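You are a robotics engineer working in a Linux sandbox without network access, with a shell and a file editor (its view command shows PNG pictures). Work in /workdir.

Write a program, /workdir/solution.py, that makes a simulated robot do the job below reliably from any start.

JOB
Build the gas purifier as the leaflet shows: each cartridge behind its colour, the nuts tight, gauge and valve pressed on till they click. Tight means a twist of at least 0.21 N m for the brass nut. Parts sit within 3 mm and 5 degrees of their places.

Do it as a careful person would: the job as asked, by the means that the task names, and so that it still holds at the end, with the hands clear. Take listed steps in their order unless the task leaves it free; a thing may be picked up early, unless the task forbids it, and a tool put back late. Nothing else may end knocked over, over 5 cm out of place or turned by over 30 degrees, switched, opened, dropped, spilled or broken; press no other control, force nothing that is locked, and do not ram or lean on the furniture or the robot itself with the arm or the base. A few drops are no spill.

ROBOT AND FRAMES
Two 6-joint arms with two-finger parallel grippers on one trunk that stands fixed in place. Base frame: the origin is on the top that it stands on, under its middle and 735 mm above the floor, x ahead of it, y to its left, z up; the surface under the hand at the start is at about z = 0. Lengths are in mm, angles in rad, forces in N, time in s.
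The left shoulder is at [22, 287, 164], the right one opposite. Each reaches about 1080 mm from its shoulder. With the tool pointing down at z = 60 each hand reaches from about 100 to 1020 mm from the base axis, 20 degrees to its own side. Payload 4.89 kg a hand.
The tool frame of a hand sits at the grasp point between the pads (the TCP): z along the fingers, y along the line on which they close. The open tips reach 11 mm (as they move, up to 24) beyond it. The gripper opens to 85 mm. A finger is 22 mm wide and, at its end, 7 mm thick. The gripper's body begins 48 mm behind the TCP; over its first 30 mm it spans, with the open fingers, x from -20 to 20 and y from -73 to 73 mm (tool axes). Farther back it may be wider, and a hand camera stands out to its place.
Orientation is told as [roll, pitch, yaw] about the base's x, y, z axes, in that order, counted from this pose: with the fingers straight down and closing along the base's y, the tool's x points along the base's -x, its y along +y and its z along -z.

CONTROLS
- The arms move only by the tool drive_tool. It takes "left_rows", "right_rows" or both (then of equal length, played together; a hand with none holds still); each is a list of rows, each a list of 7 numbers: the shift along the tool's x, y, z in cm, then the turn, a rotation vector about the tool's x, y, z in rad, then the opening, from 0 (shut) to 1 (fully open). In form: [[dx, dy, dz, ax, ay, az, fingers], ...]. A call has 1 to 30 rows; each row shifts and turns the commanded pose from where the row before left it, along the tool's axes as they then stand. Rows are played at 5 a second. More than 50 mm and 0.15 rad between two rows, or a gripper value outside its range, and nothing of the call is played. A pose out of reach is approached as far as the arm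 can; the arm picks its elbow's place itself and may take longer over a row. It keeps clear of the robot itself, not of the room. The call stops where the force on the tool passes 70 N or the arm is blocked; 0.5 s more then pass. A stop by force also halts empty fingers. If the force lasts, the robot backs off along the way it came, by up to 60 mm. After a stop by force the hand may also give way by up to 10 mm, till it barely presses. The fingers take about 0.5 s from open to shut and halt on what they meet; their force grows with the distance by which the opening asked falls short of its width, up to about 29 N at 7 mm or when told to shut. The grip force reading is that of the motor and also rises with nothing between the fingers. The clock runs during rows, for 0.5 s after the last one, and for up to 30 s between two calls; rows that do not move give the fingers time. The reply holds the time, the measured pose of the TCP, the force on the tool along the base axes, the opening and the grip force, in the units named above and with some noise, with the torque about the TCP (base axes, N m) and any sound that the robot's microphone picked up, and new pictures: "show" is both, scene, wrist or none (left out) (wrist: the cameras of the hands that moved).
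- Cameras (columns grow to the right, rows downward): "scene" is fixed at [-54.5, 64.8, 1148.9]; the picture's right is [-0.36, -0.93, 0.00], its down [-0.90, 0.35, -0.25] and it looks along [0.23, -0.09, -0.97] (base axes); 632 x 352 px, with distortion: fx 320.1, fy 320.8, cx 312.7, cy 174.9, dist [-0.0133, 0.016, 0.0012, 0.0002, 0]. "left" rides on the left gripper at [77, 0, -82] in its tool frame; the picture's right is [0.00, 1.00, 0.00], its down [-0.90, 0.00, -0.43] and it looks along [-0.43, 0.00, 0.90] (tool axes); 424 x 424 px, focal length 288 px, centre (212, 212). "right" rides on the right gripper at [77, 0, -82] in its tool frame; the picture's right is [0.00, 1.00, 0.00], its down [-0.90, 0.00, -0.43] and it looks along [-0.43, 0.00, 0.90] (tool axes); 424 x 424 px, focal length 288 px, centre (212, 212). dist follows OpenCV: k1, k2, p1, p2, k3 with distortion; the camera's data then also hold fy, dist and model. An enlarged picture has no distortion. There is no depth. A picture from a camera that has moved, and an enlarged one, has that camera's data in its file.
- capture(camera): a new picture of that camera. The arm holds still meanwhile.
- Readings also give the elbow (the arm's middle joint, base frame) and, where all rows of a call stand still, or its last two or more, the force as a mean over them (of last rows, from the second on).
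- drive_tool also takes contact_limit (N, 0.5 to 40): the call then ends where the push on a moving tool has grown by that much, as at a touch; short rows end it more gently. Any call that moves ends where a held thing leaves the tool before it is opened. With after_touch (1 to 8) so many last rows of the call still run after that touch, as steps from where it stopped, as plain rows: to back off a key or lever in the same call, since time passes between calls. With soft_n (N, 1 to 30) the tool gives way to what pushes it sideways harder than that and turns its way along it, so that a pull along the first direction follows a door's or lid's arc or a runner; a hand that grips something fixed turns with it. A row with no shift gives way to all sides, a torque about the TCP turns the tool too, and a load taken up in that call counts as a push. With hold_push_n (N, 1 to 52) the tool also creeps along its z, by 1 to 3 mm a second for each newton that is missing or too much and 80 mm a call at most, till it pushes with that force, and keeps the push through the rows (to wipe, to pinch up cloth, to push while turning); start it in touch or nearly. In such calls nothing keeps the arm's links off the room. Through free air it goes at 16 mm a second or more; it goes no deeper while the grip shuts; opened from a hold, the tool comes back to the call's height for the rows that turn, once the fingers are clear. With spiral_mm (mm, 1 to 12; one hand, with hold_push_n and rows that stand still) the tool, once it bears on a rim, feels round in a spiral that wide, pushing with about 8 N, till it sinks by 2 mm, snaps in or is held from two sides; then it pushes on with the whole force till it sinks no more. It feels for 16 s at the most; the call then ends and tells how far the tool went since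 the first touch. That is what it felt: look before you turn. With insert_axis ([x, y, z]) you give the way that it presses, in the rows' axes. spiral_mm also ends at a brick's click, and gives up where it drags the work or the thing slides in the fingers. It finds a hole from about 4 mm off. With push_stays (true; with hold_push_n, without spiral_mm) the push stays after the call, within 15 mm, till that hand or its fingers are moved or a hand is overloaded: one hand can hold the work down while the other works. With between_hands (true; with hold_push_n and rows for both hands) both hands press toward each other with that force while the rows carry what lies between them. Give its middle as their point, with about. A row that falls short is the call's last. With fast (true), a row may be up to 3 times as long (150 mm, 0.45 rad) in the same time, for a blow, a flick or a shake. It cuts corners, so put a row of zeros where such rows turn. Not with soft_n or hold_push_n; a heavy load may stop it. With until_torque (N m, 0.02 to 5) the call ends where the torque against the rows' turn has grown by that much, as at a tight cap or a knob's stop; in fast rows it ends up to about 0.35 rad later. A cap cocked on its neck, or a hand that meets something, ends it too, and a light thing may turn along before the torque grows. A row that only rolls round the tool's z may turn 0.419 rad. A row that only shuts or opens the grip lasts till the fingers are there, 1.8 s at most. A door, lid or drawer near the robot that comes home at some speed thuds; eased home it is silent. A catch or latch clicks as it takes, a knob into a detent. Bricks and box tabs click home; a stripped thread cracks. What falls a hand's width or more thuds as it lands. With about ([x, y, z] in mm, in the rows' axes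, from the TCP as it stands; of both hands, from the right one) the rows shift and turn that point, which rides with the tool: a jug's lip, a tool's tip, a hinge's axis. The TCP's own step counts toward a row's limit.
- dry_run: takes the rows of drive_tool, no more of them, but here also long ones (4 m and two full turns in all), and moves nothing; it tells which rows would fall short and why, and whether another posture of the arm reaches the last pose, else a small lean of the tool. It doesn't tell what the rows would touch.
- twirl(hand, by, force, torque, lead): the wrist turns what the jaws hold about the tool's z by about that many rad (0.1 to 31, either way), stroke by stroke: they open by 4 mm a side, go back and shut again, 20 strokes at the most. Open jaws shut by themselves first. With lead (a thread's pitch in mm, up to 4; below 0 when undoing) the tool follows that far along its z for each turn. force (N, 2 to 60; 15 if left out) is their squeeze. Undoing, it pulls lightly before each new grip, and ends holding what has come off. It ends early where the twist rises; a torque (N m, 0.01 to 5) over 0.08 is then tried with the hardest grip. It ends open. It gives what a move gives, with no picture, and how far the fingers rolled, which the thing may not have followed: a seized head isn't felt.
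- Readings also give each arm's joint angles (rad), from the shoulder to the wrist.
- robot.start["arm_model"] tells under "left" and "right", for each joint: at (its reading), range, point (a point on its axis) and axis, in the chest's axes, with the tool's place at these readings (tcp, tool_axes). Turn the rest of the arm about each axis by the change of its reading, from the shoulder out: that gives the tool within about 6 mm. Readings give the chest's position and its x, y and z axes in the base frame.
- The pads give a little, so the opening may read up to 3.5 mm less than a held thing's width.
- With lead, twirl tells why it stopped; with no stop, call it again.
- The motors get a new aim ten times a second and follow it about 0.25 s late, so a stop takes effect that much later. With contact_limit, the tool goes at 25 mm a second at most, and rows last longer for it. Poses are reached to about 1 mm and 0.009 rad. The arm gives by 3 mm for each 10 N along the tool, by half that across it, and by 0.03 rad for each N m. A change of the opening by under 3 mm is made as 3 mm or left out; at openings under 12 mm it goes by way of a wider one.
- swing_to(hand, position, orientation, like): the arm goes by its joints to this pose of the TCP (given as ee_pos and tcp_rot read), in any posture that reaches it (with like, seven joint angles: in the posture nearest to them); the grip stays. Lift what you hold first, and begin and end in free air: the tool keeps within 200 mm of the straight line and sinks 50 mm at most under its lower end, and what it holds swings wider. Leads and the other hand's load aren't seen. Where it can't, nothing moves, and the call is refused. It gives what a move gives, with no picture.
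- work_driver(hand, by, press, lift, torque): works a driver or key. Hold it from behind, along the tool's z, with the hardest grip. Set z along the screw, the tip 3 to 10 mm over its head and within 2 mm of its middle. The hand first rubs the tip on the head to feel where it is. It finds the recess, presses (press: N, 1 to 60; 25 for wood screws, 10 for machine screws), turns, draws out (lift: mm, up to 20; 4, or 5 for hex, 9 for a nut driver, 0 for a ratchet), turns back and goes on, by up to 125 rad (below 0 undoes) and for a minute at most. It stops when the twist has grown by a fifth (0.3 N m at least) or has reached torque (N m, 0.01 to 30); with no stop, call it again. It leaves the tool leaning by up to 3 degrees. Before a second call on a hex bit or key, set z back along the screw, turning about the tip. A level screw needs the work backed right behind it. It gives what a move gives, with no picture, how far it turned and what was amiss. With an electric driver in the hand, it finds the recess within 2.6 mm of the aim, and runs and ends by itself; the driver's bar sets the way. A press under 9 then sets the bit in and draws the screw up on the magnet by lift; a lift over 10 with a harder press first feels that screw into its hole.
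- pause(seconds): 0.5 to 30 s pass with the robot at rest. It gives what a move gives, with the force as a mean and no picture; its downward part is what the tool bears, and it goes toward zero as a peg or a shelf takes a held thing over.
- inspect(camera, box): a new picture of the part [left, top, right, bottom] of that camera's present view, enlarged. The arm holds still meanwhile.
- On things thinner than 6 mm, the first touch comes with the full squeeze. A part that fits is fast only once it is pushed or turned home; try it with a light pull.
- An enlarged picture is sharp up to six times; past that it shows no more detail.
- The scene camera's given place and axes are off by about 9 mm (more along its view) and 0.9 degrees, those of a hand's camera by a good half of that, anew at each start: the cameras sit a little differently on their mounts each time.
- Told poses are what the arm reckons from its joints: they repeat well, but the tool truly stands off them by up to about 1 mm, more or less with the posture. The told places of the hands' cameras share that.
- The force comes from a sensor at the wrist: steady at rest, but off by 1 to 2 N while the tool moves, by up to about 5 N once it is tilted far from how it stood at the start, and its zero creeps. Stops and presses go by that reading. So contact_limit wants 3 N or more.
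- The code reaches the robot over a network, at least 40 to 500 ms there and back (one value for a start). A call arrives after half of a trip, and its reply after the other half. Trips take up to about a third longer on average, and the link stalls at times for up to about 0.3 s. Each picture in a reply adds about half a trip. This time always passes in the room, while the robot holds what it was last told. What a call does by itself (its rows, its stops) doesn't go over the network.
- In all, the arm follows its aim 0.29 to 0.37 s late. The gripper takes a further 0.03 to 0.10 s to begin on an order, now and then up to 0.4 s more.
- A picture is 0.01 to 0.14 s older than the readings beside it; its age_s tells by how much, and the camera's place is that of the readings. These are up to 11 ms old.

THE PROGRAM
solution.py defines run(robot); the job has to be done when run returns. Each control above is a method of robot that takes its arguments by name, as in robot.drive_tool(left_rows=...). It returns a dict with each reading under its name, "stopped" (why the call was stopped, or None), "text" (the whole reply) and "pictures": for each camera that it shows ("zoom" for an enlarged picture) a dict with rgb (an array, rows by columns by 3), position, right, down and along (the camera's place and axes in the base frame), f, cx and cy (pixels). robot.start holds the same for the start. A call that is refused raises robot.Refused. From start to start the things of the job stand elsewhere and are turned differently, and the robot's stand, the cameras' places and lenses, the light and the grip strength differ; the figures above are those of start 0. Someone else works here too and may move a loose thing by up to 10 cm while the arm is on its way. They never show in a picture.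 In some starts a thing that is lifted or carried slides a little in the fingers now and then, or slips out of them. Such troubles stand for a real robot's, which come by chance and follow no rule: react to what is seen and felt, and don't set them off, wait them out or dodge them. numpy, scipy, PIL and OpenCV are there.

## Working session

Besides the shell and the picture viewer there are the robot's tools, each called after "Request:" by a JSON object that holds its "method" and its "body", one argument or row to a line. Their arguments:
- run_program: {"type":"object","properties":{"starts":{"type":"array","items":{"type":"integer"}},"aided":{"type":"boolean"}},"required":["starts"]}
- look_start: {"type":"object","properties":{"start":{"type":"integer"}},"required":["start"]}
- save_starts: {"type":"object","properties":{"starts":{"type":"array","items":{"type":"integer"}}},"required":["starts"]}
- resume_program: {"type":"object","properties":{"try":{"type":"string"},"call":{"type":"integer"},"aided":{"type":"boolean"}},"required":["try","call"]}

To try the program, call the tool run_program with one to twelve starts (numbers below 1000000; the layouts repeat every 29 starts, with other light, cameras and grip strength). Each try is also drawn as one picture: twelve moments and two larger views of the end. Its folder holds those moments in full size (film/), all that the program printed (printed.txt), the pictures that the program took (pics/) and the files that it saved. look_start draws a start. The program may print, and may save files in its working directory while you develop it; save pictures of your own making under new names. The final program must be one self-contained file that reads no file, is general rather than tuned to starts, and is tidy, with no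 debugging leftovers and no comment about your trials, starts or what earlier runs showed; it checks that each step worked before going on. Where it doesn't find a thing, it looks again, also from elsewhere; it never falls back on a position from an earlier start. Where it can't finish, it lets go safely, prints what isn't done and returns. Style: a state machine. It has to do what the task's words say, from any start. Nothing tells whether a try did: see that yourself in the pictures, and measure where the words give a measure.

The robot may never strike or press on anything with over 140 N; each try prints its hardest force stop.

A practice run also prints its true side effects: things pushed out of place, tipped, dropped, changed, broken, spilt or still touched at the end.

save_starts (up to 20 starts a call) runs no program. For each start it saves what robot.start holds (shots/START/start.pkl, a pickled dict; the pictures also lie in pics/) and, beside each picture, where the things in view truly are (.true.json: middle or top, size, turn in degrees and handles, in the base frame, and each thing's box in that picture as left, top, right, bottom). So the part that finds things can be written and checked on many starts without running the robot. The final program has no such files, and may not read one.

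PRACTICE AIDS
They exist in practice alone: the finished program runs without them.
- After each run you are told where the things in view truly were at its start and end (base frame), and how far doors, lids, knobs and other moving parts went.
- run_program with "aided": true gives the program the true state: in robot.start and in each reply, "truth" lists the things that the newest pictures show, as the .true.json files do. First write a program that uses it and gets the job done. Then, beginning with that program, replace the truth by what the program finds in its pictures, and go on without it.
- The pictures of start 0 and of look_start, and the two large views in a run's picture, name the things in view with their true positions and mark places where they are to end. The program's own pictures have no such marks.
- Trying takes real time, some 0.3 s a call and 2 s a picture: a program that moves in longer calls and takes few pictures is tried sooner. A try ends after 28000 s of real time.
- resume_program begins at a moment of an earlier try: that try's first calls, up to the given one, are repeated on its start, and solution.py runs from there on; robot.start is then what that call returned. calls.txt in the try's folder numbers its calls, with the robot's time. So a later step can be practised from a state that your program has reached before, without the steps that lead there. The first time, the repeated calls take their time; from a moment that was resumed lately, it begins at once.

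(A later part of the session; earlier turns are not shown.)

View /workdir/runs/043_start284/film.png

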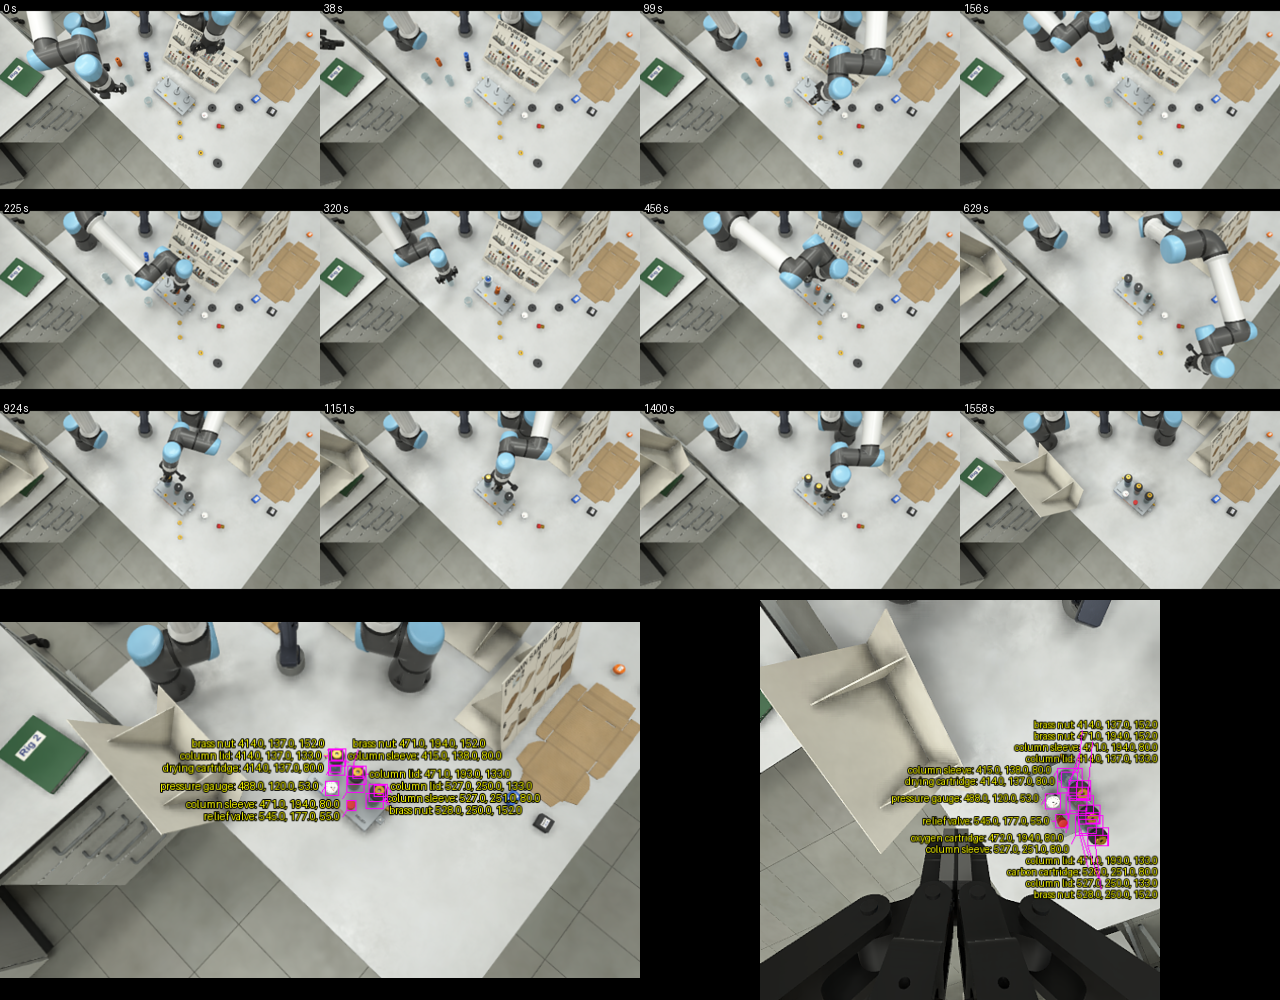

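```bash
cd /workdir && cat src/e_motion.py src/f_cell.py
```

```text
# ---------------------------------------------------------------- moving

NO_LOAD = np.zeros((0, 4))
LINK_HULL = {"post": 6.0, "shoulder": 22.0, "upper": 28.0, "fore": 16.0, "wrist": 6.0, "hand": 0.0}
JAW_HULL = 22.0
ROW_SHIFT, ROW_TURN, ROWS_PER_CALL = 45.0, 0.14, 30
TRAVEL_ROOM = 20.0
OVER_PARTS = 112.0
TOUCH = 5.0


def pose_line(position, axes, to_position, to_axes, count):
    """`count` poses on the straight way from one pose to another, the last included."""
    share = np.arange(1, count + 1)[:, None] / count
    return position + share * (to_position - position), axes @ turn(share * rotvec_of(axes.T @ to_axes))


def riding_balls(opening, held=None):
    """The hand, and what it holds, as balls in the tool frame."""
    return np.vstack([hand_balls(opening), NO_LOAD if held is None else held.balls()])


class Arm:
    """One arm: its latest readings, the part (in the tool frame) or the leaflet that it holds, and its moves."""

    def __init__(self, cell, name):
        self.cell, self.name = cell, name
        start = cell.robot.start
        self.kinematics = Kinematics(start["arm_model"][name], start["chest position"])
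        self.asked_opening = FULL_OPENING
        self.held, self.hoist = None, None
        self.mount_error = np.zeros(6)
        self.turning_range = [-np.pi, np.pi]

    def reading(self, key):
        return np.array(self.cell.readings[f"{self.name}_{key}"], float)

    @property
    def position(self):
        return self.reading("ee_pos")

    @property
    def axes(self):
        return Rotation.from_euler("xyz", self.reading("tcp_rot")).as_matrix() @ DOWN

    @property
    def joints(self):
        return self.reading("joint angles")[ARM_JOINTS]

    @property
    def opening(self):
        return float(np.clip(self.reading("opening"), 0, FULL_OPENING))

    def grips(self, kind):
        return -4.0 < self.opening - 2 * kind.radius < 2.0

    def grips_card(self):
        return 1.2 < self.opening < 6.0

    def carried(self):
        """The held part in the base frame."""
        return self.held.out_of(self.position, self.axes)

    def riding_balls(self):
        return riding_balls(self.opening, self.held or self.hoist)

    def hull(self, joints, riding):
        """The arm's groups of balls, grown to the size with which the links meet things."""
        groups = self.kinematics.balls(joints, riding)
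        return {name: balls + [0, 0, 0, LINK_HULL[name]] for name, balls in groups.items()}

    def clearance(self, joints, riding=None, ignore=(), other_joints=None, floor=0.0):
        """Room left round the arm at each of these joint readings; below zero is a collision.

        With no `floor`, the fingers and what they hold may come down to the table."""
        joints, riding = np.atleast_2d(joints), self.riding_balls() if riding is None else riding
        room = np.full(len(joints), -np.inf)
        valid = (joints[:, 0] > self.turning_range[0]) & (joints[:, 0] < self.turning_range[1])
        if not valid.any():
            return room
        groups = self.hull(joints[valid], riding)
        other = self.cell.arms[OTHER[self.name]]
        partner = other.hull(other.joints if other_joints is None else other_joints, other.riding_balls())
        things = MAST + FURNITURE + [Balls(np.vstack(list(partner.values())))] + self.cell.obstacles(ignore)
        post, upper, fore, wrist, hand = (groups[name] for name in ("post", "upper", "fore", "wrist", "hand"))
        trunk = np.concatenate([post, groups["shoulder"], upper[:, :10]], 1)
        low = np.concatenate([fore, wrist, hand[:, :BULKY_BALLS if floor is None else None]], 1)
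        gaps = [least_gap(things, [upper[:, 3:], fore[:, :6], fore[:, 6:], wrist, hand[:, :4], hand[:, 4:]]),
                (low[..., 2] - low[..., 3]).min(1) - max(floor or 0.0, self.cell.floor)]
        # The robot knows these gaps exactly, so a few millimetres are as good as ample room.
        for exact in (least_gap(things, [groups["shoulder"], upper[:, :3]]), mutual_gap(fore[:, 4:], post),
                      mutual_gap(np.concatenate([wrist, hand[:, :4], hand[:, HAND_BALLS:]], 1), trunk),
                      mutual_gap(hand[:, 4:HAND_BALLS], trunk) - JAW_HULL):
            gaps.append(5.0 * exact)
        room[valid] = np.min(gaps, 0)
        return room

    # -- planning

    def straight(self, joints, position, axes=None):
        """The joints along a straight move of the tool from where `joints` put it."""
        start, start_axes = self.kinematics.forward(joints)
        axes = start_axes if axes is None else axes
        count = max(np.linalg.norm(position - start) / 15, np.linalg.norm(rotvec_of(start_axes.T @ axes)) / 0.1)
        return self.kinematics.inverse(*pose_line(start, start_axes, position, axes, int(count) + 1))

    def sweep(self, joints, goal):
        count = int(np.abs((goal - joints) * [3.0, 2.5, 2.0, 1.2, 1.0, 0.6]).max() / 0.06) + 1
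        return np.linspace(joints, goal, count + 1)[1:]

    def route_over(self, start, goal, height, via=None):
        """Up to `height`, across by the joints (by way of `via`), and down to the goal."""
        ends = []
        for joints in (start, goal):
            position = self.kinematics.forward(joints)[0]
            rise = self.straight(joints, at_height(position, height)) if position[2] < height - 1 else NO_LOAD
            if np.isnan(rise).any():
                return None
            ends.append(np.array([joints, *rise]))
        stops = [ends[0][-1], ends[1][-1]] if via is None else [ends[0][-1], via, ends[1][-1]]
        legs = [ends[0][1:]] + [self.sweep(a, b) for a, b in zip(stops, stops[1:])] + [ends[1][-2::-1]]
        return [leg for leg in legs if len(leg)]

    def can_turn(self, start, goal, ignore):
        """Whether the shoulder, which nothing can lift, passes over everything as the first joint turns."""
        joints = np.linspace([start, 0, 0, 0, 0, 0], [goal, 0, 0, 0, 0, 0], 20)
        balls = self.hull(joints, NO_LOAD)["shoulder"]
        room = np.min([(thing.distance(balls[..., :3]) - balls[..., 3]).min(1)
                       for thing in FURNITURE + self.cell.obstacles(ignore)], 0)
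        return room.min() > min(room[0] - 0.3, 0.0)

    def route(self, goal, start=None, **around):
        """The lowest way to the goal that passes over all loose parts with room to spare, or None.

        It comes as legs of joint readings. Room may be short only while leaving or arriving."""
        start = self.joints if start is None else start
        if self.clearance(goal, **around)[0] < 0 or not self.can_turn(start[0], goal[0], around.get("ignore", ())):
            return None
        riding = around.get("riding", self.riding_balls())
        hang = max((riding[:, 3] - riding[:, :3] @ self.kinematics.forward(q)[1][2]).max() for q in (start, goal))
        trials = [(OVER_PARTS + hang + more, None) for more in (0, 35, 70, 120, 190, 280, 380)] + [(0.0, None)]
        random = np.random.default_rng(0)
        for _ in range(40):
            via = (start + goal) / 2 + random.normal(0, [0.5, 0.35, 0.35, 0.0, 0.0, 0.5])
            via[3] = via[1] + via[2]
            inside = (via > self.kinematics.limits[:, 0] + 0.1) & (via < self.kinematics.limits[:, 1] - 0.1)
            if inside.all() and self.kinematics.forward(via)[0][2] > OVER_PARTS + hang:
                trials.append((random.choice([0.0, 330.0, 420.0]), via))
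        best, best_room, least = None, 3.0, min(self.clearance(start, **around)[0], 0.0)
        for height, via in trials:
            legs = self.route_over(start, goal, height, via)
            if legs is None:
                continue
            if self.clearance(np.vstack(legs)[3:-3:4], **around).min(initial=0.0) < least - 15:
                continue
            room = self.clearance(np.vstack([start, *legs]), **around)
            ends = np.minimum(np.maximum.accumulate(room), np.maximum.accumulate(room[::-1])[::-1])
            tightest = room[room < ends - 1.5].min(initial=np.inf)
            if tightest >= TRAVEL_ROOM:
                return legs
            if tightest > best_room:
                best, best_room = legs, tightest
        return best

    # -- driving

    def rows_through(self, positions, orientations):
        rows, position, axes = [], self.position, self.axes
        for to_position, to_axes in zip(positions, orientations):
            rows.append([*(axes.T @ (to_position - position) / 10), *rotvec_of(axes.T @ to_axes),
                         self.asked_opening / FULL_OPENING])
            position, axes = to_position, to_axes
        return np.array(rows).tolist()

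    def play(self, rows, **options):
        """Plays rows; gives the reply of the last call, or of the one that was stopped."""
        for first in range(0, len(rows), ROWS_PER_CALL):
            reply = self.cell.call("drive_tool", **{f"{self.name}_rows": rows[first:first + ROWS_PER_CALL]},
                                   **options)
            if self.held and self.asked_opening == 0 and not self.grips(self.held.kind):
                raise Trouble(f"the {self.held.kind.name} slipped out of the fingers")
            if reply["stopped"]:
                break
        return reply

    def follow(self, legs):
        positions, orientations = [self.position], [self.axes]
        for leg in legs:
            places, turns = self.kinematics.forward(leg)
            for k in range(len(leg)):
                if (k == len(leg) - 1 or np.linalg.norm(places[k + 1] - positions[-1]) > ROW_SHIFT
                        or np.linalg.norm(rotvec_of(orientations[-1].T @ turns[k + 1])) > ROW_TURN):
                    positions.append(places[k])
                    orientations.append(turns[k])
        return self.play(self.rows_through(positions[1:], orientations[1:]))

    def travel(self, goal):
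        """Goes to these joint readings by a free way."""
        for _ in range(3):
            legs = self.route(goal)
            if legs is None:
                raise Trouble(f"the {self.name} arm finds no free way")
            self.travel_by(legs)
            if np.abs(self.joints - goal).max() < 0.05:
                return
        raise Trouble(f"the {self.name} arm falls short of its aim")

    def travel_by(self, legs):
        start, stopped = self.joints, self.follow(legs)["stopped"]
        if stopped:
            self.back_off(np.vstack([start, *legs]), "upper arm" in stopped)
            raise Trouble(f"the {self.name} arm was stopped: {stopped}")

    def back_off(self, path, for_good):
        """Goes back a little along the path on which the arm was stopped; `for_good`, it never turns so far again."""
        stop = self.joints
        reached = int(np.abs(path - stop).max(1).argmin())
        self.follow([path[max(reached - 12, 0):reached + 1][::-1]])
        if for_good and abs(stop[0] - self.joints[0]) > 0.05:
            self.turning_range[int(stop[0] > self.joints[0])] = (stop[0] + self.joints[0]) / 2

    def move(self, position, axes=None, step=ROW_SHIFT, **options):
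        """Moves the tool in a straight line, `step` mm a row at most."""
        axes = self.axes if axes is None else axes
        count = max(np.linalg.norm(position - self.position) / step,
                    np.linalg.norm(rotvec_of(self.axes.T @ axes)) / ROW_TURN)
        return self.play(self.rows_through(*pose_line(self.position, self.axes, position, axes, int(count) + 1)),
                         **options)

    def settle(self, position, axes, point=np.zeros(3)):
        """Moves to a pose and corrects it until this point of the tool frame is on its mark."""
        for _ in range(4):
            self.go(position, axes)
            miss = np.linalg.norm(self.position + self.axes @ point - position - axes @ point)
            if miss < 0.6 and np.linalg.norm(rotvec_of(axes.T @ self.axes)) < 0.012:
                return

    def go(self, position, axes=None):
        """A straight move through free air."""
        stopped = self.move(position, axes, 30.0)["stopped"]
        if stopped or np.linalg.norm(self.position - position) > 5:
            raise Trouble(f"the {self.name} arm did not reach its aim: {stopped or 'it fell short'}")

    def feel(self, way, expected, beyond, step=1.5):
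        """Moves along `way` until a touch, slowly near the `expected` distance; tells whether there was one."""
        gone = [step]
        while gone[-1] < expected + beyond:
            gone.append(gone[-1] + (5.0 if 10 < gone[-1] < expected - 15 else step))
        gone[-1] = max(expected + beyond, 0.0)
        rows = self.rows_through([self.position + far * way for far in gone], [self.axes] * len(gone))
        return bool(self.play(rows, contact_limit=TOUCH)["stopped"])

    def push(self, force, **options):
        """Pushes straight down with this force; gives the reply."""
        return self.play(self.rows_through([self.position] * 10, [self.axes] * 10), hold_push_n=force, **options)

    def free_roll(self, most):
        """How far the tool can roll about its own z, up to `most`, which tells the way."""
        rolls = np.linspace(0, most, 9)
        joints = self.joints + rolls[1:, None] * np.eye(6)[5]
        free = (np.abs(joints[:, 5]) < self.kinematics.limits[5, 1] - 0.1) & (
            self.clearance(joints, hand_balls(self.opening), floor=None) > 0)
        return float(rolls[np.argmin(np.append(free, False))])

    def roll(self, angle, **options):
        count = int(abs(angle) / 0.2) + 1
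        return self.play([[0.0] * 5 + [angle / count, self.asked_opening / FULL_OPENING]] * count, **options)

    def set_opening(self, opening):
        self.asked_opening = float(np.clip(opening, 0, FULL_OPENING))
        return self.play([[0.0] * 6 + [self.asked_opening / FULL_OPENING]])


# ---------------------------------------------------------------- the work cell

PICTURE_SIZE, FOCAL = 424, 288.0
OVER_LEAFLETS = 280.0
PARKING_ANGLES = (0.55, 0.0, -0.55, 0.3, -0.3, -1.1, -1.6, 1.1)


def high_pose(inward, lean=0.0, sway=0.0):
    """Joints that hold the hand high over the table, with the arm turned `inward`."""
    return np.array([inward, 0.0, 1.05, 1.05 + lean, np.pi / 2 - sway, 0.0])


def parked(inward):
    """Joints that hold the whole arm up and out of the other one's way."""
    return np.array([inward, 0.0, 0.5, 0.5, np.pi / 2, 0.0])


def reclined(inward):
    """The same with the upper arm leaning back and the hand outward, so that the other hand can come close."""
    return np.array([inward, -0.35, 0.7, 0.35, np.pi / 2 + 0.9, 0.0])


class Cell:
    """The robot and what is known of the things round it."""

    def __init__(self, robot):
        self.robot, self.readings = robot, robot.start
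        self.arms = {hand: Arm(self, hand) for hand in HANDS}
        self.floor = OVER_LEAFLETS
        self.manifold, self.boards = None, []
        self.loose, self.fitted, self.lost, self.look_alikes = [], [], [], []
        self.work_places, self.outposts, self.surroundings = [], [], None
        self.bare_table = None
        self.random = np.random.default_rng(1)

    def call(self, control, **arguments):
        try:
            reply = getattr(self.robot, control)(**arguments)
        except self.robot.Refused as refusal:
            raise Trouble(f"{control} was refused: {refusal}") from refusal
        if "left_ee_pos" in reply:
            self.readings = reply
        return reply

    def free_arms(self):
        """The arms that hold no leaflet up, the right one first."""
        return [arm for arm in (self.arms["right"], self.arms["left"]) if arm.hoist is None]

    def standing_boards(self):
        aloft = [arm.hoist.board for arm in self.arms.values() if arm.hoist]
        return [board for board in self.boards if board not in aloft]

    def fixed(self):
        return self.standing_boards() + ([] if self.manifold is None else self.manifold.solids) + self.fitted

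    def obstacles(self, ignore=()):
        things = self.fixed() + self.loose + self.lost + self.look_alikes + [self.surroundings]
        return [thing for thing in things if thing is not None and thing not in ignore]

    @contextmanager
    def supposing(self, part, moved=None):
        """For a moment, takes it that the part were moved there, or gone."""
        loose = self.loose
        self.loose = [other for other in loose if other is not part] + ([moved] if moved else [])
        try:
            yield
        finally:
            self.loose = loose

    def missing(self):
        """The kinds of the parts whose places are not known."""
        kinds = list(ALL_PARTS)
        for part in self.loose + self.fitted:
            kinds.remove(part.kind)
        return kinds

    def lose(self, part):
        """Notes that a part is not where it was; its last place is still kept clear."""
        self.loose = [other for other in self.loose if other is not part]
        self.lost.append(part)

    def add_found(self, part):
        alike = [other for other in self.lost if other.kind is part.kind]
        if alike:
            self.lost.remove(min(alike, key=lambda other: flat_distance(other.middle, part.middle)))
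        self.loose.append(part)
        self.widen_work_area([part.middle])

    def recheck(self, view):
        """Gives up the loose parts that this view would show well, but does not."""
        for part in list(self.loose):
            usable = view.without(in_front_of(view, part, self.fixed() + self.loose))
            _, score, shown = best_shift(view, usable, part, 8)
            in_sight = min(shown, likeness_in(view, usable, part, NO_SHIFT)[1][0]) > 0.5
            if in_sight and score < NO_LIKENESS and fit_resting(view, usable, part, 8)[0] is None:
                self.lose(part)

    def sight_missing(self, views, dismissed, grid, least):
        return sight_parts(views, self.missing(), self.loose + self.look_alikes + dismissed, self.fixed(), grid, least)

    def widen_work_area(self, places):
        """Lets the hands come down round these places, but not on the way to one that lies far out."""
        for place in places:
            far_out = self.surroundings and self.surroundings.distance(place) < 0
            (self.outposts if far_out else self.work_places).append(place)
        feet = [arm.kinematics.foot for arm in self.arms.values()]
        self.surroundings = Surroundings(self.work_places, feet, self.outposts)

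    def map_bare_table(self, views):
        """Notes, for each place on the table, how far it is from anything that is not bare table."""
        bare, seen = 0.0, 0.3
        for view in views:
            pixels = view.project(WORK_GRID)
            usable = view.sample(view.without(self.fixed() + self.loose), pixels)
            bare, seen = bare + usable * view.sample(view.colour("table"), pixels), seen + usable
        known = np.any([part.distance(WORK_GRID) < 25 for part in self.loose] + [bare > 0.6 * seen], 0)
        self.bare_table = GRID_STEP * ndimage.distance_transform_edt(known)

    # -- looking

    def look(self, arm, points=None):
        """A new view from this hand, enlarged round `points` if they are given."""
        if points is None:
            picture = self.call("capture", camera=arm.name)["pictures"][arm.name]
        else:
            local = ((points - arm.position) @ arm.axes - CAMERA_PLACE) @ CAMERA_AXES
            pixels = np.clip(PICTURE_SIZE / 2 + FOCAL * local[:, :2] / np.maximum(local[:, 2:], 20), 0, PICTURE_SIZE)
            half = int(np.clip(np.ptp(pixels, axis=0).max() / 2 + 24, 36, PICTURE_SIZE / 2))
            x, y = np.clip((pixels.min(0) + pixels.max(0)) / 2, half, PICTURE_SIZE - half).astype(int).tolist()
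            picture = self.call("inspect", camera=arm.name, box=[x - half, y - half, x + half, y + half])
            picture = picture["pictures"]["zoom"]
        return View(picture, arm, self.robot_balls(arm))

    def robot_balls(self, arm):
        """All of the robot that may show in this hand's pictures; only fingers can hide a held part."""
        own, other = (a.kinematics.balls(a.joints, hand_balls(a.opening)) for a in (arm, self.arms[OTHER[arm.name]]))
        fingers = own.pop("hand") + [0, 0, 0, 1.0]
        rest = NO_LOAD if arm.held else np.vstack([*own.values(), *other.values(), MAST_BALLS])
        return np.vstack([fingers, rest + [0, 0, 0, 7.0]])

    def vantages(self, arm, target, distances, earlier, front=None):
        """Joints from which the camera has a free sight of `target`, the least like the earlier views first.

        The camera stays over the work area; with `front`, on that side of the target."""
        count, draw = 500, self.random.uniform
        axes = np.array([tool_axes(*pair) for pair in zip(draw(-np.pi, np.pi, count), draw(-0.8, 0.6, count))])
        aims = unit(np.column_stack([draw(-0.15, 0.15, count), draw(-0.3, 0.0, count), np.ones(count)]))
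        sights = np.einsum("nij,nj->ni", axes, aims @ CAMERA_AXES.T)
        ranges = draw(*distances, count)
        cameras = target - ranges[:, None] * sights
        joints = arm.kinematics.inverse(cameras - axes @ CAMERA_PLACE, axes)
        if front is not None:
            joints[sights @ front > -0.45] = np.nan
        joints[self.surroundings.distance(cameras * [1, 1, 0]) < -100] = np.nan
        free = arm.clearance(joints, floor=OVER_PARTS) > 15
        joints, axes, sights, ranges = joints[free], axes[free], sights[free], ranges[free]
        if not len(joints):
            return joints
        steps = np.arange(20, max(distances[0], 270), 10)
        lines = target - steps[:, None] * sights[:, None]
        own, other = arm.kinematics.balls(joints, NO_LOAD), self.arms[OTHER[arm.name]]
        links = np.concatenate([own["post"], own["shoulder"], own["upper"]], 1)
        things = [thing for thing in self.fixed() + self.loose + MAST if thing.distance(target) > 0]
        things.append(Balls(np.vstack(list(other.kinematics.balls(other.joints, NO_LOAD).values()))))
        gaps = np.minimum(np.min([thing.distance(lines) for thing in things], 0) + 15,
                          (np.linalg.norm(lines[:, :, None] - links[:, None, :, :3], axis=-1)
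                           - links[:, None, :, 3]).min(2))
        novelty = np.ones(len(joints))
        for view in earlier:
            if view.arm is arm:
                novelty = np.minimum(novelty, np.linalg.norm(sights - unit(target - view.place), axis=1)
                                     + 0.3 * np.linalg.norm(axes[..., 1] - view.tool_axes[:, 1], axis=1)
                                     + np.maximum(np.linalg.norm(target - view.place) - distances[1], 0) / 300)
        merit = (novelty + 0.04 * np.minimum(gaps.min(1), 25) - ranges / 1000
                 - 0.03 * np.abs(joints - arm.joints).max(1))
        order = np.argsort(-merit)
        return joints[order[gaps.min(1)[order] > 15]]

    def go_to_see(self, arm, target, distances, earlier, front=None):
        """Brings the hand's camera to a new place from which `target` shows; False if there is none."""
        self.park(self.arms[OTHER[arm.name]])
        for joints in self.vantages(arm, target, distances, earlier, front)[:3]:
            if arm.route(joints) is not None:
                arm.travel(joints)
                return True
        return False

    def reach(self, arm, joints):
        """Takes the arm to these joints, with the other one parked to let it; False if it cannot."""
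        other = self.arms[OTHER[arm.name]]
        for parking in self.parkings(other):
            if arm.route(joints, other_joints=parking) is not None:
                self.park(other, parking)
                arm.travel(joints)
                return True
        return False

    def parkings(self, arm, posture=parked):
        """The parked postures that the arm can get to, the nearest first."""
        now = arm.joints[0]
        if arm.hoist:
            yield arm.hoist.aloft
            return
        for joints in [posture(now)] + [posture(angle) for angle in PARKING_ANGLES if abs(angle - now) > 0.1]:
            if np.abs(arm.joints - joints).max() < 0.05 or arm.route(joints) is not None:
                yield joints

    def park(self, arm, joints=None):
        joints = next(self.parkings(arm), None) if joints is None else joints
        if joints is None:
            raise Trouble(f"the {arm.name} arm cannot get out of the way")
        if np.abs(arm.joints - joints).max() > 0.05:
            arm.travel(joints)
```

```bash
cd /workdir && cat src/g_plan.py
```

```text
# ---------------------------------------------------------------- planning the handling

PAD_HALF_WIDTH, PAD_LENGTH, OVER_TABLE = 11.0, 37.0, 2.5
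AMPLE_ROOM, FAIR_ROOM, SCANT_ROOM = 10.0, 6.0, 0.5
HOVER_MORE, OVER_PIN = 55.0, 25.0
AMPLE_SLACK, SCANT_SLACK = 22.0, 9.0
ALL_YAWS = np.arange(24) * np.pi / 12
FITTING_LEANS = (0.0, -0.25, 0.25, -0.5, 0.5)
LYING_LEANS, LYING_ROLLS, OFF_MIDDLE = (0.0, -0.4, 0.4, -0.8), (0.25, -0.25, 0.5, -0.5), 7.0
STEEP_LEANS, MORE_LEANS = (-0.75, -1.0), (-0.9, -1.1, -1.2, -0.65, 0.65, 0.8)


@dataclass(eq=False)
class Seat:
    """A place on the manifold for one part: on the rod or port at `spot`."""
    kind: Kind
    spot: tuple
    done: bool = False


@dataclass
class Stance:
    """A pose of the tool at a part's place, the fingers' opening there, and the straight way out of it."""
    position: np.ndarray
    axes: np.ndarray
    opening: float
    way: np.ndarray
    clear: float
    far: float
    room: float = 0.0

    def backed(self, distance):
        return self.position + distance * self.way

    def far_joints(self, arm):
        return arm.kinematics.inverse(self.backed(self.far), self.axes)


@dataclass
class Plan:
    """How one arm takes a part to its seat or, with no seat, to a better place on the table."""
    arm: Arm
    parking: np.ndarray
    part: Part
    hold: Part
    pick: Stance
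    place: Stance
    seat: Seat = None

    @property
    def room(self):
        return min(self.pick.room, self.place.room)

    @property
    def outcome(self):
        return self.hold.out_of(self.place.position, self.place.axes)


@dataclass
class Way:
    """A way to move a part: the part from the end it is taken by, the tool's turns to take it, and its last lean.

    With `aside`, the part is held that far off the middle of the pads."""
    taken: Part
    turns: list
    last_lean: float
    aside: float = 0.0


def finger_tips(width):
    """The outer corners of the finger tips, as far down and out as they get round a thing of this width."""
    return np.array([[x, y, tip_reach(width)] for x in (-PAD_HALF_WIDTH, PAD_HALF_WIDTH)
                     for y in (-width / 2 - 11, width / 2 + 11)])


def hold_for(part, axes, last_lean, aside=0.0):
    """The part in the tool frame, as much on the pads as the table allows with these axes and at the last lean."""
    kind, tips = part.kind, finger_tips(2 * part.kind.radius)
    hold = Part(kind, -kind.band.mean() * (part.axis @ axes), part.axis @ axes)
    sideways = [aside] if aside else np.arange(-14, 14.5)
    shifts = np.array([[x, 0.0, z] for x in sideways for z in np.arange(-5, 40, 0.5)])
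    band = hold.foot + kind.band[:, None] * hold.axis + shifts[:, None]
    depth = np.minimum(PAD_HALF_WIDTH - np.abs(band[..., 0]),
                       PAD_LENGTH / 2 - np.abs(band[..., 2] - tips[0, 2] + PAD_LENGTH / 2))
    on_pads = step_up(depth, 0.0, 1.5).mean(1)
    for up in (axes[2], tool_axes(0.0, last_lean)[2]):
        on_pads *= (tips @ up).min() - (hold.corners() @ up).min() - shifts @ up >= OVER_TABLE
    best = np.argmax(on_pads - 0.006 * np.abs(shifts[:, 0]) + 0.001 * shifts[:, 2])
    hold.foot = hold.foot + shifts[best]
    return hold if on_pads[best] > 0.45 else None


def either_end(part):
    return [part, part.reversed()] if part.lying and part.kind.ends_alike else [part]


def best_of(plans, enough=AMPLE_ROOM):
    """The first plan with enough room, or else the roomiest, or None."""
    best = None
    for plan in plans:
        if best is None or plan.room > best.room:
            best = plan
        if best.room >= enough:
            break
    return best


class Planner:
    """Finds grasps and ways for the cell as it stands now.

    A thorough one tries more turns of the tool, and opens the fingers less, and holds parts askew."""

    def __init__(self, cell, shunned, thorough=False):
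        self.cell, self.shunned, self.thorough = cell, shunned, thorough
        self.yaws = np.arange(72) * np.pi / 36 if thorough else ALL_YAWS
        self.leans = FITTING_LEANS + STEEP_LEANS + (MORE_LEANS if thorough else ())
        self.known_parkings, self.known_fits, self.known_outcomes = {}, {}, {}

    def crews(self):
        """Each arm with each parked posture of the other."""
        for arm in self.cell.free_arms():
            if arm not in self.known_parkings:
                self.known_parkings[arm] = list(self.cell.parkings(self.cell.arms[OTHER[arm.name]]))
            for parking in self.known_parkings[arm]:
                yield arm, parking

    def stances(self, arm, parking, hold, poses, ignore, lift=None):
        """The stances that put the held part's foot as in `poses` (foot, tool axes), the best first."""
        options, corners, tips = [], hold.corners(), finger_tips(30.0)
        opening = 2 * hold.kind.radius + (SCANT_SLACK if self.thorough else AMPLE_SLACK)
        for foot, axes in poses:
            for way in [UP] + ([-axes[:, 2]] if lift is None and axes[2, 2] > -0.99 else []):
                clear = (corners @ (way @ axes)).max() - (tips @ (way @ axes)).min() + 12
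                far = max(lift or 0.0, clear + HOVER_MORE)
                options.append(Stance(foot - axes @ hold.foot, axes, opening, way, clear, far))
        places = np.array([option.backed(np.linspace(0, option.far, 5)[:, None]) for option in options])
        turns = np.array([[option.axes] * 5 for option in options])
        joints = arm.kinematics.inverse(places, turns)
        joints[np.ptp(joints[..., 5], axis=1) > 2] = np.nan
        joints[np.isnan(joints).any((1, 2))] = np.nan
        rooms = arm.clearance(joints.reshape(-1, 6), hand_balls(opening), ignore, parking, None)
        rooms = rooms.reshape(len(options), -1).min(1)
        if lift is None and rooms.max() >= SCANT_ROOM:
            rooms = np.minimum(rooms, self.load_room(hold, places, turns, ignore))
        for option, room in zip(options, rooms):
            failures = sum(hand == arm.name and np.linalg.norm(option.position - position) < 30
                           and np.abs(option.axes - axes).max() < 0.3 for hand, position, axes in self.shunned)
            option.room = min(room, SCANT_ROOM + 0.75 - 0.5 * failures) if failures else room
        rooms = np.array([option.room for option in options])
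        merit = np.minimum(rooms, 25) - np.nan_to_num(np.abs(joints[:, 0, 5] - arm.joints[5]) + np.abs(joints[:, 0, 5]))
        return [options[k] for k in np.argsort(-merit) if rooms[k] >= SCANT_ROOM]

    def load_room(self, hold, places, turns, ignore):
        """Room round the held part on its way up; it need not have more than where it rests."""
        load = hold.balls()
        centres = places[:, :, None] + np.einsum("...ij,nj->...ni", turns, load[:, :3])
        balls = np.concatenate([centres, np.broadcast_to(load[:, 3:], centres.shape[:-1] + (1,))], -1)
        gaps = least_gap(MAST + self.cell.obstacles(ignore), [balls.reshape(-1, len(load), 4)]).reshape(len(places), -1)
        return np.where(gaps < gaps[:, :1] - 2, gaps, np.inf).min(1)

    def stack_at(self, seat):
        """The seat's rod or port, its collar and the parts that are on it."""
        pin, collar = self.cell.manifold.pins[seat.spot], self.cell.manifold.collars[seat.spot]
        return [pin, collar] + [part for part in self.cell.fitted if flat_distance(part.foot, pin.place) < 10]

    def fit_stances(self, arm, parking, hold, lean, seat):
        key = (arm.name, parking[0], lean, seat)
        if key not in self.known_fits:
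            foot = self.cell.manifold.point([*seat.spot, seat.kind.seat], arm.name)
            stack = self.stack_at(seat)
            self.known_fits[key] = self.stances(arm, parking, hold, [(foot, tool_axes(yaw, lean)) for yaw in self.yaws],
                                                stack, stack[0].top - seat.kind.seat + OVER_PIN)
        return self.known_fits[key]

    @staticmethod
    def gets_to(arm, parking, pick):
        """Whether the arm has a free way to the part."""
        return arm.route(pick.far_joints(arm), riding=riding_balls(pick.opening), other_joints=parking) is not None

    @staticmethod
    def gets_on(plan):
        """Whether the arm has a free way on with the part."""
        arm, riding = plan.arm, riding_balls(2 * plan.part.kind.radius, plan.hold)
        return arm.route(plan.place.far_joints(arm), plan.pick.far_joints(arm), riding=riding, ignore=[plan.part],
                         other_joints=plan.parking) is not None

    def fits(self, part, seat):
        """Plans that take the part straight to its seat. What is screwed or pressed is held upright."""
        if not part.upright:
            return
        for lean in (0.0,) if part.kind in FASTENERS else FITTING_LEANS:
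            hold = hold_for(part, tool_axes(0.0, lean), lean)
            for arm, parking in self.crews() if hold else ():
                places = self.fit_stances(arm, parking, hold, lean, seat)
                poses = [(part.foot, tool_axes(yaw, lean)) for yaw in self.yaws]
                picks = self.stances(arm, parking, hold, poses, [part]) if places else []
                plans = (Plan(arm, parking, part, hold, pick, place, seat) for pick, place in zip(picks[:3], places * 3)
                         if self.gets_to(arm, parking, pick))
                yield from islice(filter(self.gets_on, plans), 1)

    def free_spots(self, part):
        """Places on the bare table that are well clear of everything, the handiest first."""
        spots = WORK_GRID[::5, ::5] + 15 * UP
        inside = ConvexHull(np.array(self.cell.work_places)[:, :2]).equations
        bases = [Post(arm.kinematics.foot, 190.0, 100.0) for arm in self.cell.arms.values()]
        gaps = np.min([thing.distance(spots) for thing in self.cell.obstacles([part]) + MAST + bases], 0)
        gaps = np.minimum(gaps, self.cell.bare_table[::5, ::5] + 25) - part.kind.radius
        free = (gaps > 45) & ((spots[..., :2] @ inside[:, :2].T + inside[:, 2]).max(-1) < 30)
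        away = np.linalg.norm(spots - at_height(part.middle, 15), axis=-1)
        free &= (away > 50) | (not part.upright)
        cost = away - 4 * np.minimum(gaps, 90)
        chosen = []
        for spot in spots[free][np.argsort(cost[free])]:
            if all(flat_distance(spot, other) > 55 for other in chosen):
                chosen.append(spot)
        return chosen

    def handy_spots(self, part, seat):
        """The free spots at which an arm that reaches the seat can take the part upright, and its room at the seat."""
        spots, handy, seat_room = self.free_spots(part)[:40], set(), 0.0
        hold = hold_for(Part.resting(part.kind, np.zeros(3), UP), tool_axes(0.0), 0.0)
        poses = [(at_height(spot, 0), tool_axes(yaw)) for spot in spots for yaw in ALL_YAWS[1::6]]
        for hand in HANDS if spots else ():
            for arm, parking in self.crews():
                places = self.fit_stances(arm, parking, hold, 0.0, seat) if arm.name == hand else []
                if places and self.gets_to(arm, parking, places[0]):
                    picks = [s for s in self.stances(arm, parking, hold, poses, [part]) if s.room >= 1.5 * AMPLE_ROOM]
                    handy |= {k for k, spot in enumerate(spots) for s in picks if flat_distance(s.position, spot) < 20}
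                    seat_room = max(seat_room, places[0].room)
                    break
        return [spots[k] for k in sorted(handy)], seat_room

    def rightings(self, part):
        """The ways to turn the part toward upright."""
        swings, ways = [], []
        for taken in either_end(part):
            yaw, rise = taken.yaw, np.pi / 2 - taken.pitch
            swings += ([(taken, [yaw], rise), (taken, [yaw + np.pi], -rise)] if part.lying
                       else [(taken, self.yaws, np.pi / 2), (taken, self.yaws, -np.pi / 2)])
        for lean, (taken, yaws, swing) in product((0.55, 0.4, 0.7), swings):
            first, last = (lean - swing, lean) if swing > 0 else (lean, lean + swing)
            ways.append(Way(taken, [tool_axes(yaw, first) for yaw in yaws], last))
        return ways

    def shifts(self, part):
        """The ways to move the part as it rests; one that leans on something is set down as it can rest alone."""
        asides = (0.0, OFF_MIDDLE, -OFF_MIDDLE) if self.thorough else (0.0,)
        if not part.lying:
            return [Way(part, [tool_axes(yaw, lean) for yaw in self.yaws], lean, aside)
                    for aside in asides for lean in self.leans]
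        styles = [(0.0, aside) for aside in asides] + [(roll, 0.0) for roll in LYING_ROLLS if self.thorough]
        ends = [(taken, yaw, sign * (taken.settled().pitch - taken.pitch)) for taken in either_end(part)
                for yaw, sign in ((taken.yaw, 1), (taken.yaw + np.pi, -1))]
        return [Way(taken, [turn(roll * part.axis) @ tool_axes(yaw, lean)], lean + swing, aside)
                for roll, aside in styles for lean in LYING_LEANS for taken, yaw, swing in ends]

    def moves(self, part, ways, spots, helps):
        """Plans that take the part in one of these ways and set it down on one of the spots so that it `helps`."""
        for way in ways if spots else ():
            hold = hold_for(way.taken, way.turns[0], way.last_lean, way.aside)
            for arm, parking in self.crews() if hold else ():
                poses = [(way.taken.foot, axes) for axes in way.turns]
                picks = [pick for pick in self.stances(arm, parking, hold, poses, [part])[:3]
                         if self.gets_to(arm, parking, pick)]
                plans = (Plan(arm, parking, part, hold, picks[0], place)
                         for place in self.rests(arm, parking, part, hold, way.last_lean, spots)) if picks else ()
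                yield from islice((plan for plan in islice(plans, 24) if helps(plan) and self.gets_on(plan)), 1)

    def rests(self, arm, parking, part, hold, lean, spots):
        """Stances that set the held part down on the spots: a few for each, ample room first."""
        scant = []
        for spot in spots:
            poses = [(Part.resting(part.kind, spot, axes @ hold.axis).foot, axes)
                     for axes in (tool_axes(yaw, lean) for yaw in ALL_YAWS[::2])]
            places = [place for place in self.stances(arm, parking, hold, poses, [part]) if place.way is UP]
            for place in places[:6 if hold.out_of(*poses[0]).lying else 1]:
                if place.room >= AMPLE_ROOM:
                    yield place
                else:
                    scant.append(place)
        yield from scant

    def pick_anew(self, plan, axes):
        """The plan's grasp at its part's present place, with the tool's axes as given, or None."""
        picks = self.stances(plan.arm, plan.parking, plan.hold, [(plan.part.foot, axes)], [plan.part])
        return next((pick for pick in picks if pick.way @ plan.pick.way > 0.99), None)

    def put_back(self, plan):
        """A plan that sets the part in the hand down as it rested before, on its old place or a free one, or None."""
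        arm, part, pick = plan.arm, plan.part, plan.pick
        hold, lean = part.into(pick.position, pick.axes), -np.arcsin(pick.axes[2, 0])
        spots = ([part.middle] if part.on_table else []) + self.free_spots(part)
        for place in islice(self.rests(arm, plan.parking, part, hold, lean, spots), 30):
            if arm.route(place.far_joints(arm)) is not None:
                return Plan(arm, plan.parking, part, hold, pick, place)
        return None

    def afterwards(self, move, question):
        """The answer of a planner for the cell as the move would leave it."""
        key = (move.part, question, *np.round([*move.outcome.foot, *10 * move.outcome.axis]))
        if key not in self.known_outcomes:
            moved = move.outcome.settled()
            with self.cell.supposing(move.part, moved):
                self.known_outcomes[key] = question(Planner(self.cell, self.shunned), moved)
        return self.known_outcomes[key]

    def relay(self, part, seat):
        """A move after which the part is easy to fit, or nearer to upright, or easier to set upright; or None."""
        def fits_next(planner, moved):
            return not moved.upright or planner.fit_room(moved, seat) >= min(AMPLE_ROOM, seat_room - 1)

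        def rights_next(planner, moved):
            return any(move.room >= better for move in planner.moves(moved, planner.rightings(moved), spots[:6], bool))

        spots, seat_room = self.handy_spots(part, seat)
        ways = self.shifts(part) if part.upright else self.rightings(part)
        direct = best_of(self.moves(part, ways, spots, lambda move: self.afterwards(move, fits_next)))
        if part.upright or (direct and direct.room >= FAIR_ROOM):
            return direct
        better = direct.room + 4 if direct else 0.0
        shift = best_of(self.moves(part, self.shifts(part), spots, lambda move: self.afterwards(move, rights_next)))
        return shift if shift and shift.room >= better else direct

    def clearings(self, pairs):
        """Moves that take away another part that bars the way to one of these parts or seats."""
        def unbarred(planner, _=None):
            return any(planner.fit_room(part, seat) > 0 or (not part.upright and planner.relay(part, seat))
                       for part, seat in pairs if part in self.cell.loose)

        places = [part.middle for part, _ in pairs] + [self.stack_at(seat)[0].place for _, seat in pairs]
        places += [arm.kinematics.foot for arm in self.cell.arms.values()]
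        gaps = {other: min(flat_distance(other.middle, place) for place in places) for other in self.cell.loose}
        for other in sorted(gaps, key=gaps.get):
            with self.cell.supposing(other):
                bars = gaps[other] < 260 and unbarred(Planner(self.cell, self.shunned))
            if bars:
                yield from self.moves(other, self.shifts(other), self.free_spots(other),
                                      lambda move: self.afterwards(move, unbarred))

    def fit_room(self, part, seat):
        plan = best_of(self.fits(part, seat))
        return plan.room if plan else 0.0

    def next_plan(self, seats):
        """The best next move toward filling one of these seats, or None."""
        pairs = [(part, seat) for seat in seats for part in self.cell.loose if part.kind is seat.kind]
        first_pairs = list({part: seat for part, seat in reversed(pairs)}.items())
        plan = best_of(plan for pair in first_pairs for plan in self.fits(*pair))
        if plan is None or plan.pick.room < AMPLE_ROOM:
            move = best_of(filter(None, (self.relay(*pair) for pair in first_pairs)))
            if move and (plan is None or move.room > plan.room + 4):
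                return move
        return plan or best_of(self.clearings(first_pairs))


# ---------------------------------------------------------------- a leaflet in the way

PINCH_OPENING, OFF_TABLE, OFF_EDGE = 45.0, 30.0, 45.0
PINCHES = list(product((0.0, 50.0, -50.0, 100.0, -100.0), (0.0, 0.25, -0.25, 0.5, -0.5), (1, -1)))
LIFTS = np.array([rise * UP + far * heading(yaw)
                  for rise, far, yaw in product((180, 210, 240), (50, 100, 150, 200), ALL_YAWS)])


@dataclass(eq=False)
class Hoist:
    """How one arm holds a leaflet up while the other works; the other waits at `parking` as it goes up or down.

    From just over its place the leaflet goes straight to `lifted`, and on by the `legs` to `aloft`."""
    arm: Arm
    parking: np.ndarray
    board: Board
    pinch: Stance
    lifted: np.ndarray = None
    legs: list = None
    room: float = 0.0

    @property
    def aloft(self):
        return self.legs[-1][-1]

    @property
    def legs_back(self):
        stops = [self.lifted] + [leg[-1] for leg in self.legs]
        return [np.vstack([leg[-2::-1], stop]) for leg, stop in zip(self.legs, stops)][::-1]

    def balls(self):
        balls = self.board.balls()
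        return np.column_stack([(balls[:, :3] - self.pinch.position) @ self.pinch.axes, balls[:, 3]])

    @contextmanager
    def supposed(self):
        self.arm.hoist = self
        try:
            yield
        finally:
            self.arm.hoist = None


def pinches_on(board, arm, parking):
    """The stances in which the arm has room to take the leaflet by its top edge."""
    hand = hand_balls(PINCH_OPENING)
    for aside, slant, way in PINCHES:
        position, axes = board.pinch(aside, slant, way)
        pinch = Stance(position, axes, PINCH_OPENING, -board.pinch(aside, 0.0, way)[1][:, 2], OFF_EDGE, OFF_EDGE)
        joints = arm.kinematics.inverse(np.array([position, pinch.backed(pinch.far)]), axes)
        pinch.room = arm.clearance(joints, hand, [board], parking).min()
        over_edge = (board.distance(position + hand[:4, :3] @ axes.T) - hand[:4, 3]).min()
        if pinch.room > AMPLE_ROOM and over_edge > FAIR_ROOM:
            yield pinch


def hoist_by(arm, parking, board, pinch):
    """The hoist with this pinch that lifts the leaflet by the roomiest straight way."""
    hoist = Hoist(arm, parking, board, pinch)
    ways = np.linspace(pinch.position + OFF_TABLE * UP, pinch.position + LIFTS, 8, axis=1)
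    joints = arm.kinematics.inverse(ways, pinch.axes)
    with hoist.supposed():
        rooms = arm.clearance(joints.reshape(-1, 6), other_joints=parking, floor=None).reshape(len(ways), -1)
    best = np.argmax(np.minimum(rooms.min(1), TRAVEL_ROOM) + 0.2 * rooms[:, -1])
    hoist.lifted, hoist.room = joints[best, -1], min(rooms[best].min(), pinch.room)
    return hoist


def hoists_of(cell, board, arm):
    """The ways for the arm to take the leaflet up level and hold it high on its own side, the roomiest first."""
    hoists = [hoist_by(arm, parking, board, pinch) for parking in cell.parkings(cell.arms[OTHER[arm.name]], reclined)
              for pinch in pinches_on(board, arm, parking)]
    for hoist in sorted(hoists, key=lambda hoist: -hoist.room):
        if hoist.room > FAIR_ROOM and Planner.gets_to(arm, hoist.parking, hoist.pinch):
            _, lift, bend, fold, sway, roll = hoist.lifted
            aloft = np.append(high_pose(-0.55, fold - lift - bend)[:4], [sway, roll])
            with hoist.supposed():
                hoist.legs = arm.route(aloft, hoist.lifted, other_joints=hoist.parking)
            if hoist.legs is not None:
                yield hoist


def plan_hoist(cell, shunned, seats):
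    """A way to hold a leaflet up after which the other arm can get on with these seats, or None."""
    for board, arm in product(cell.boards, cell.free_arms()):
        for hoist in islice(hoists_of(cell, board, arm), 2):
            with hoist.supposed():
                if Planner(cell, shunned).next_plan(seats):
                    return hoist
    return None
```

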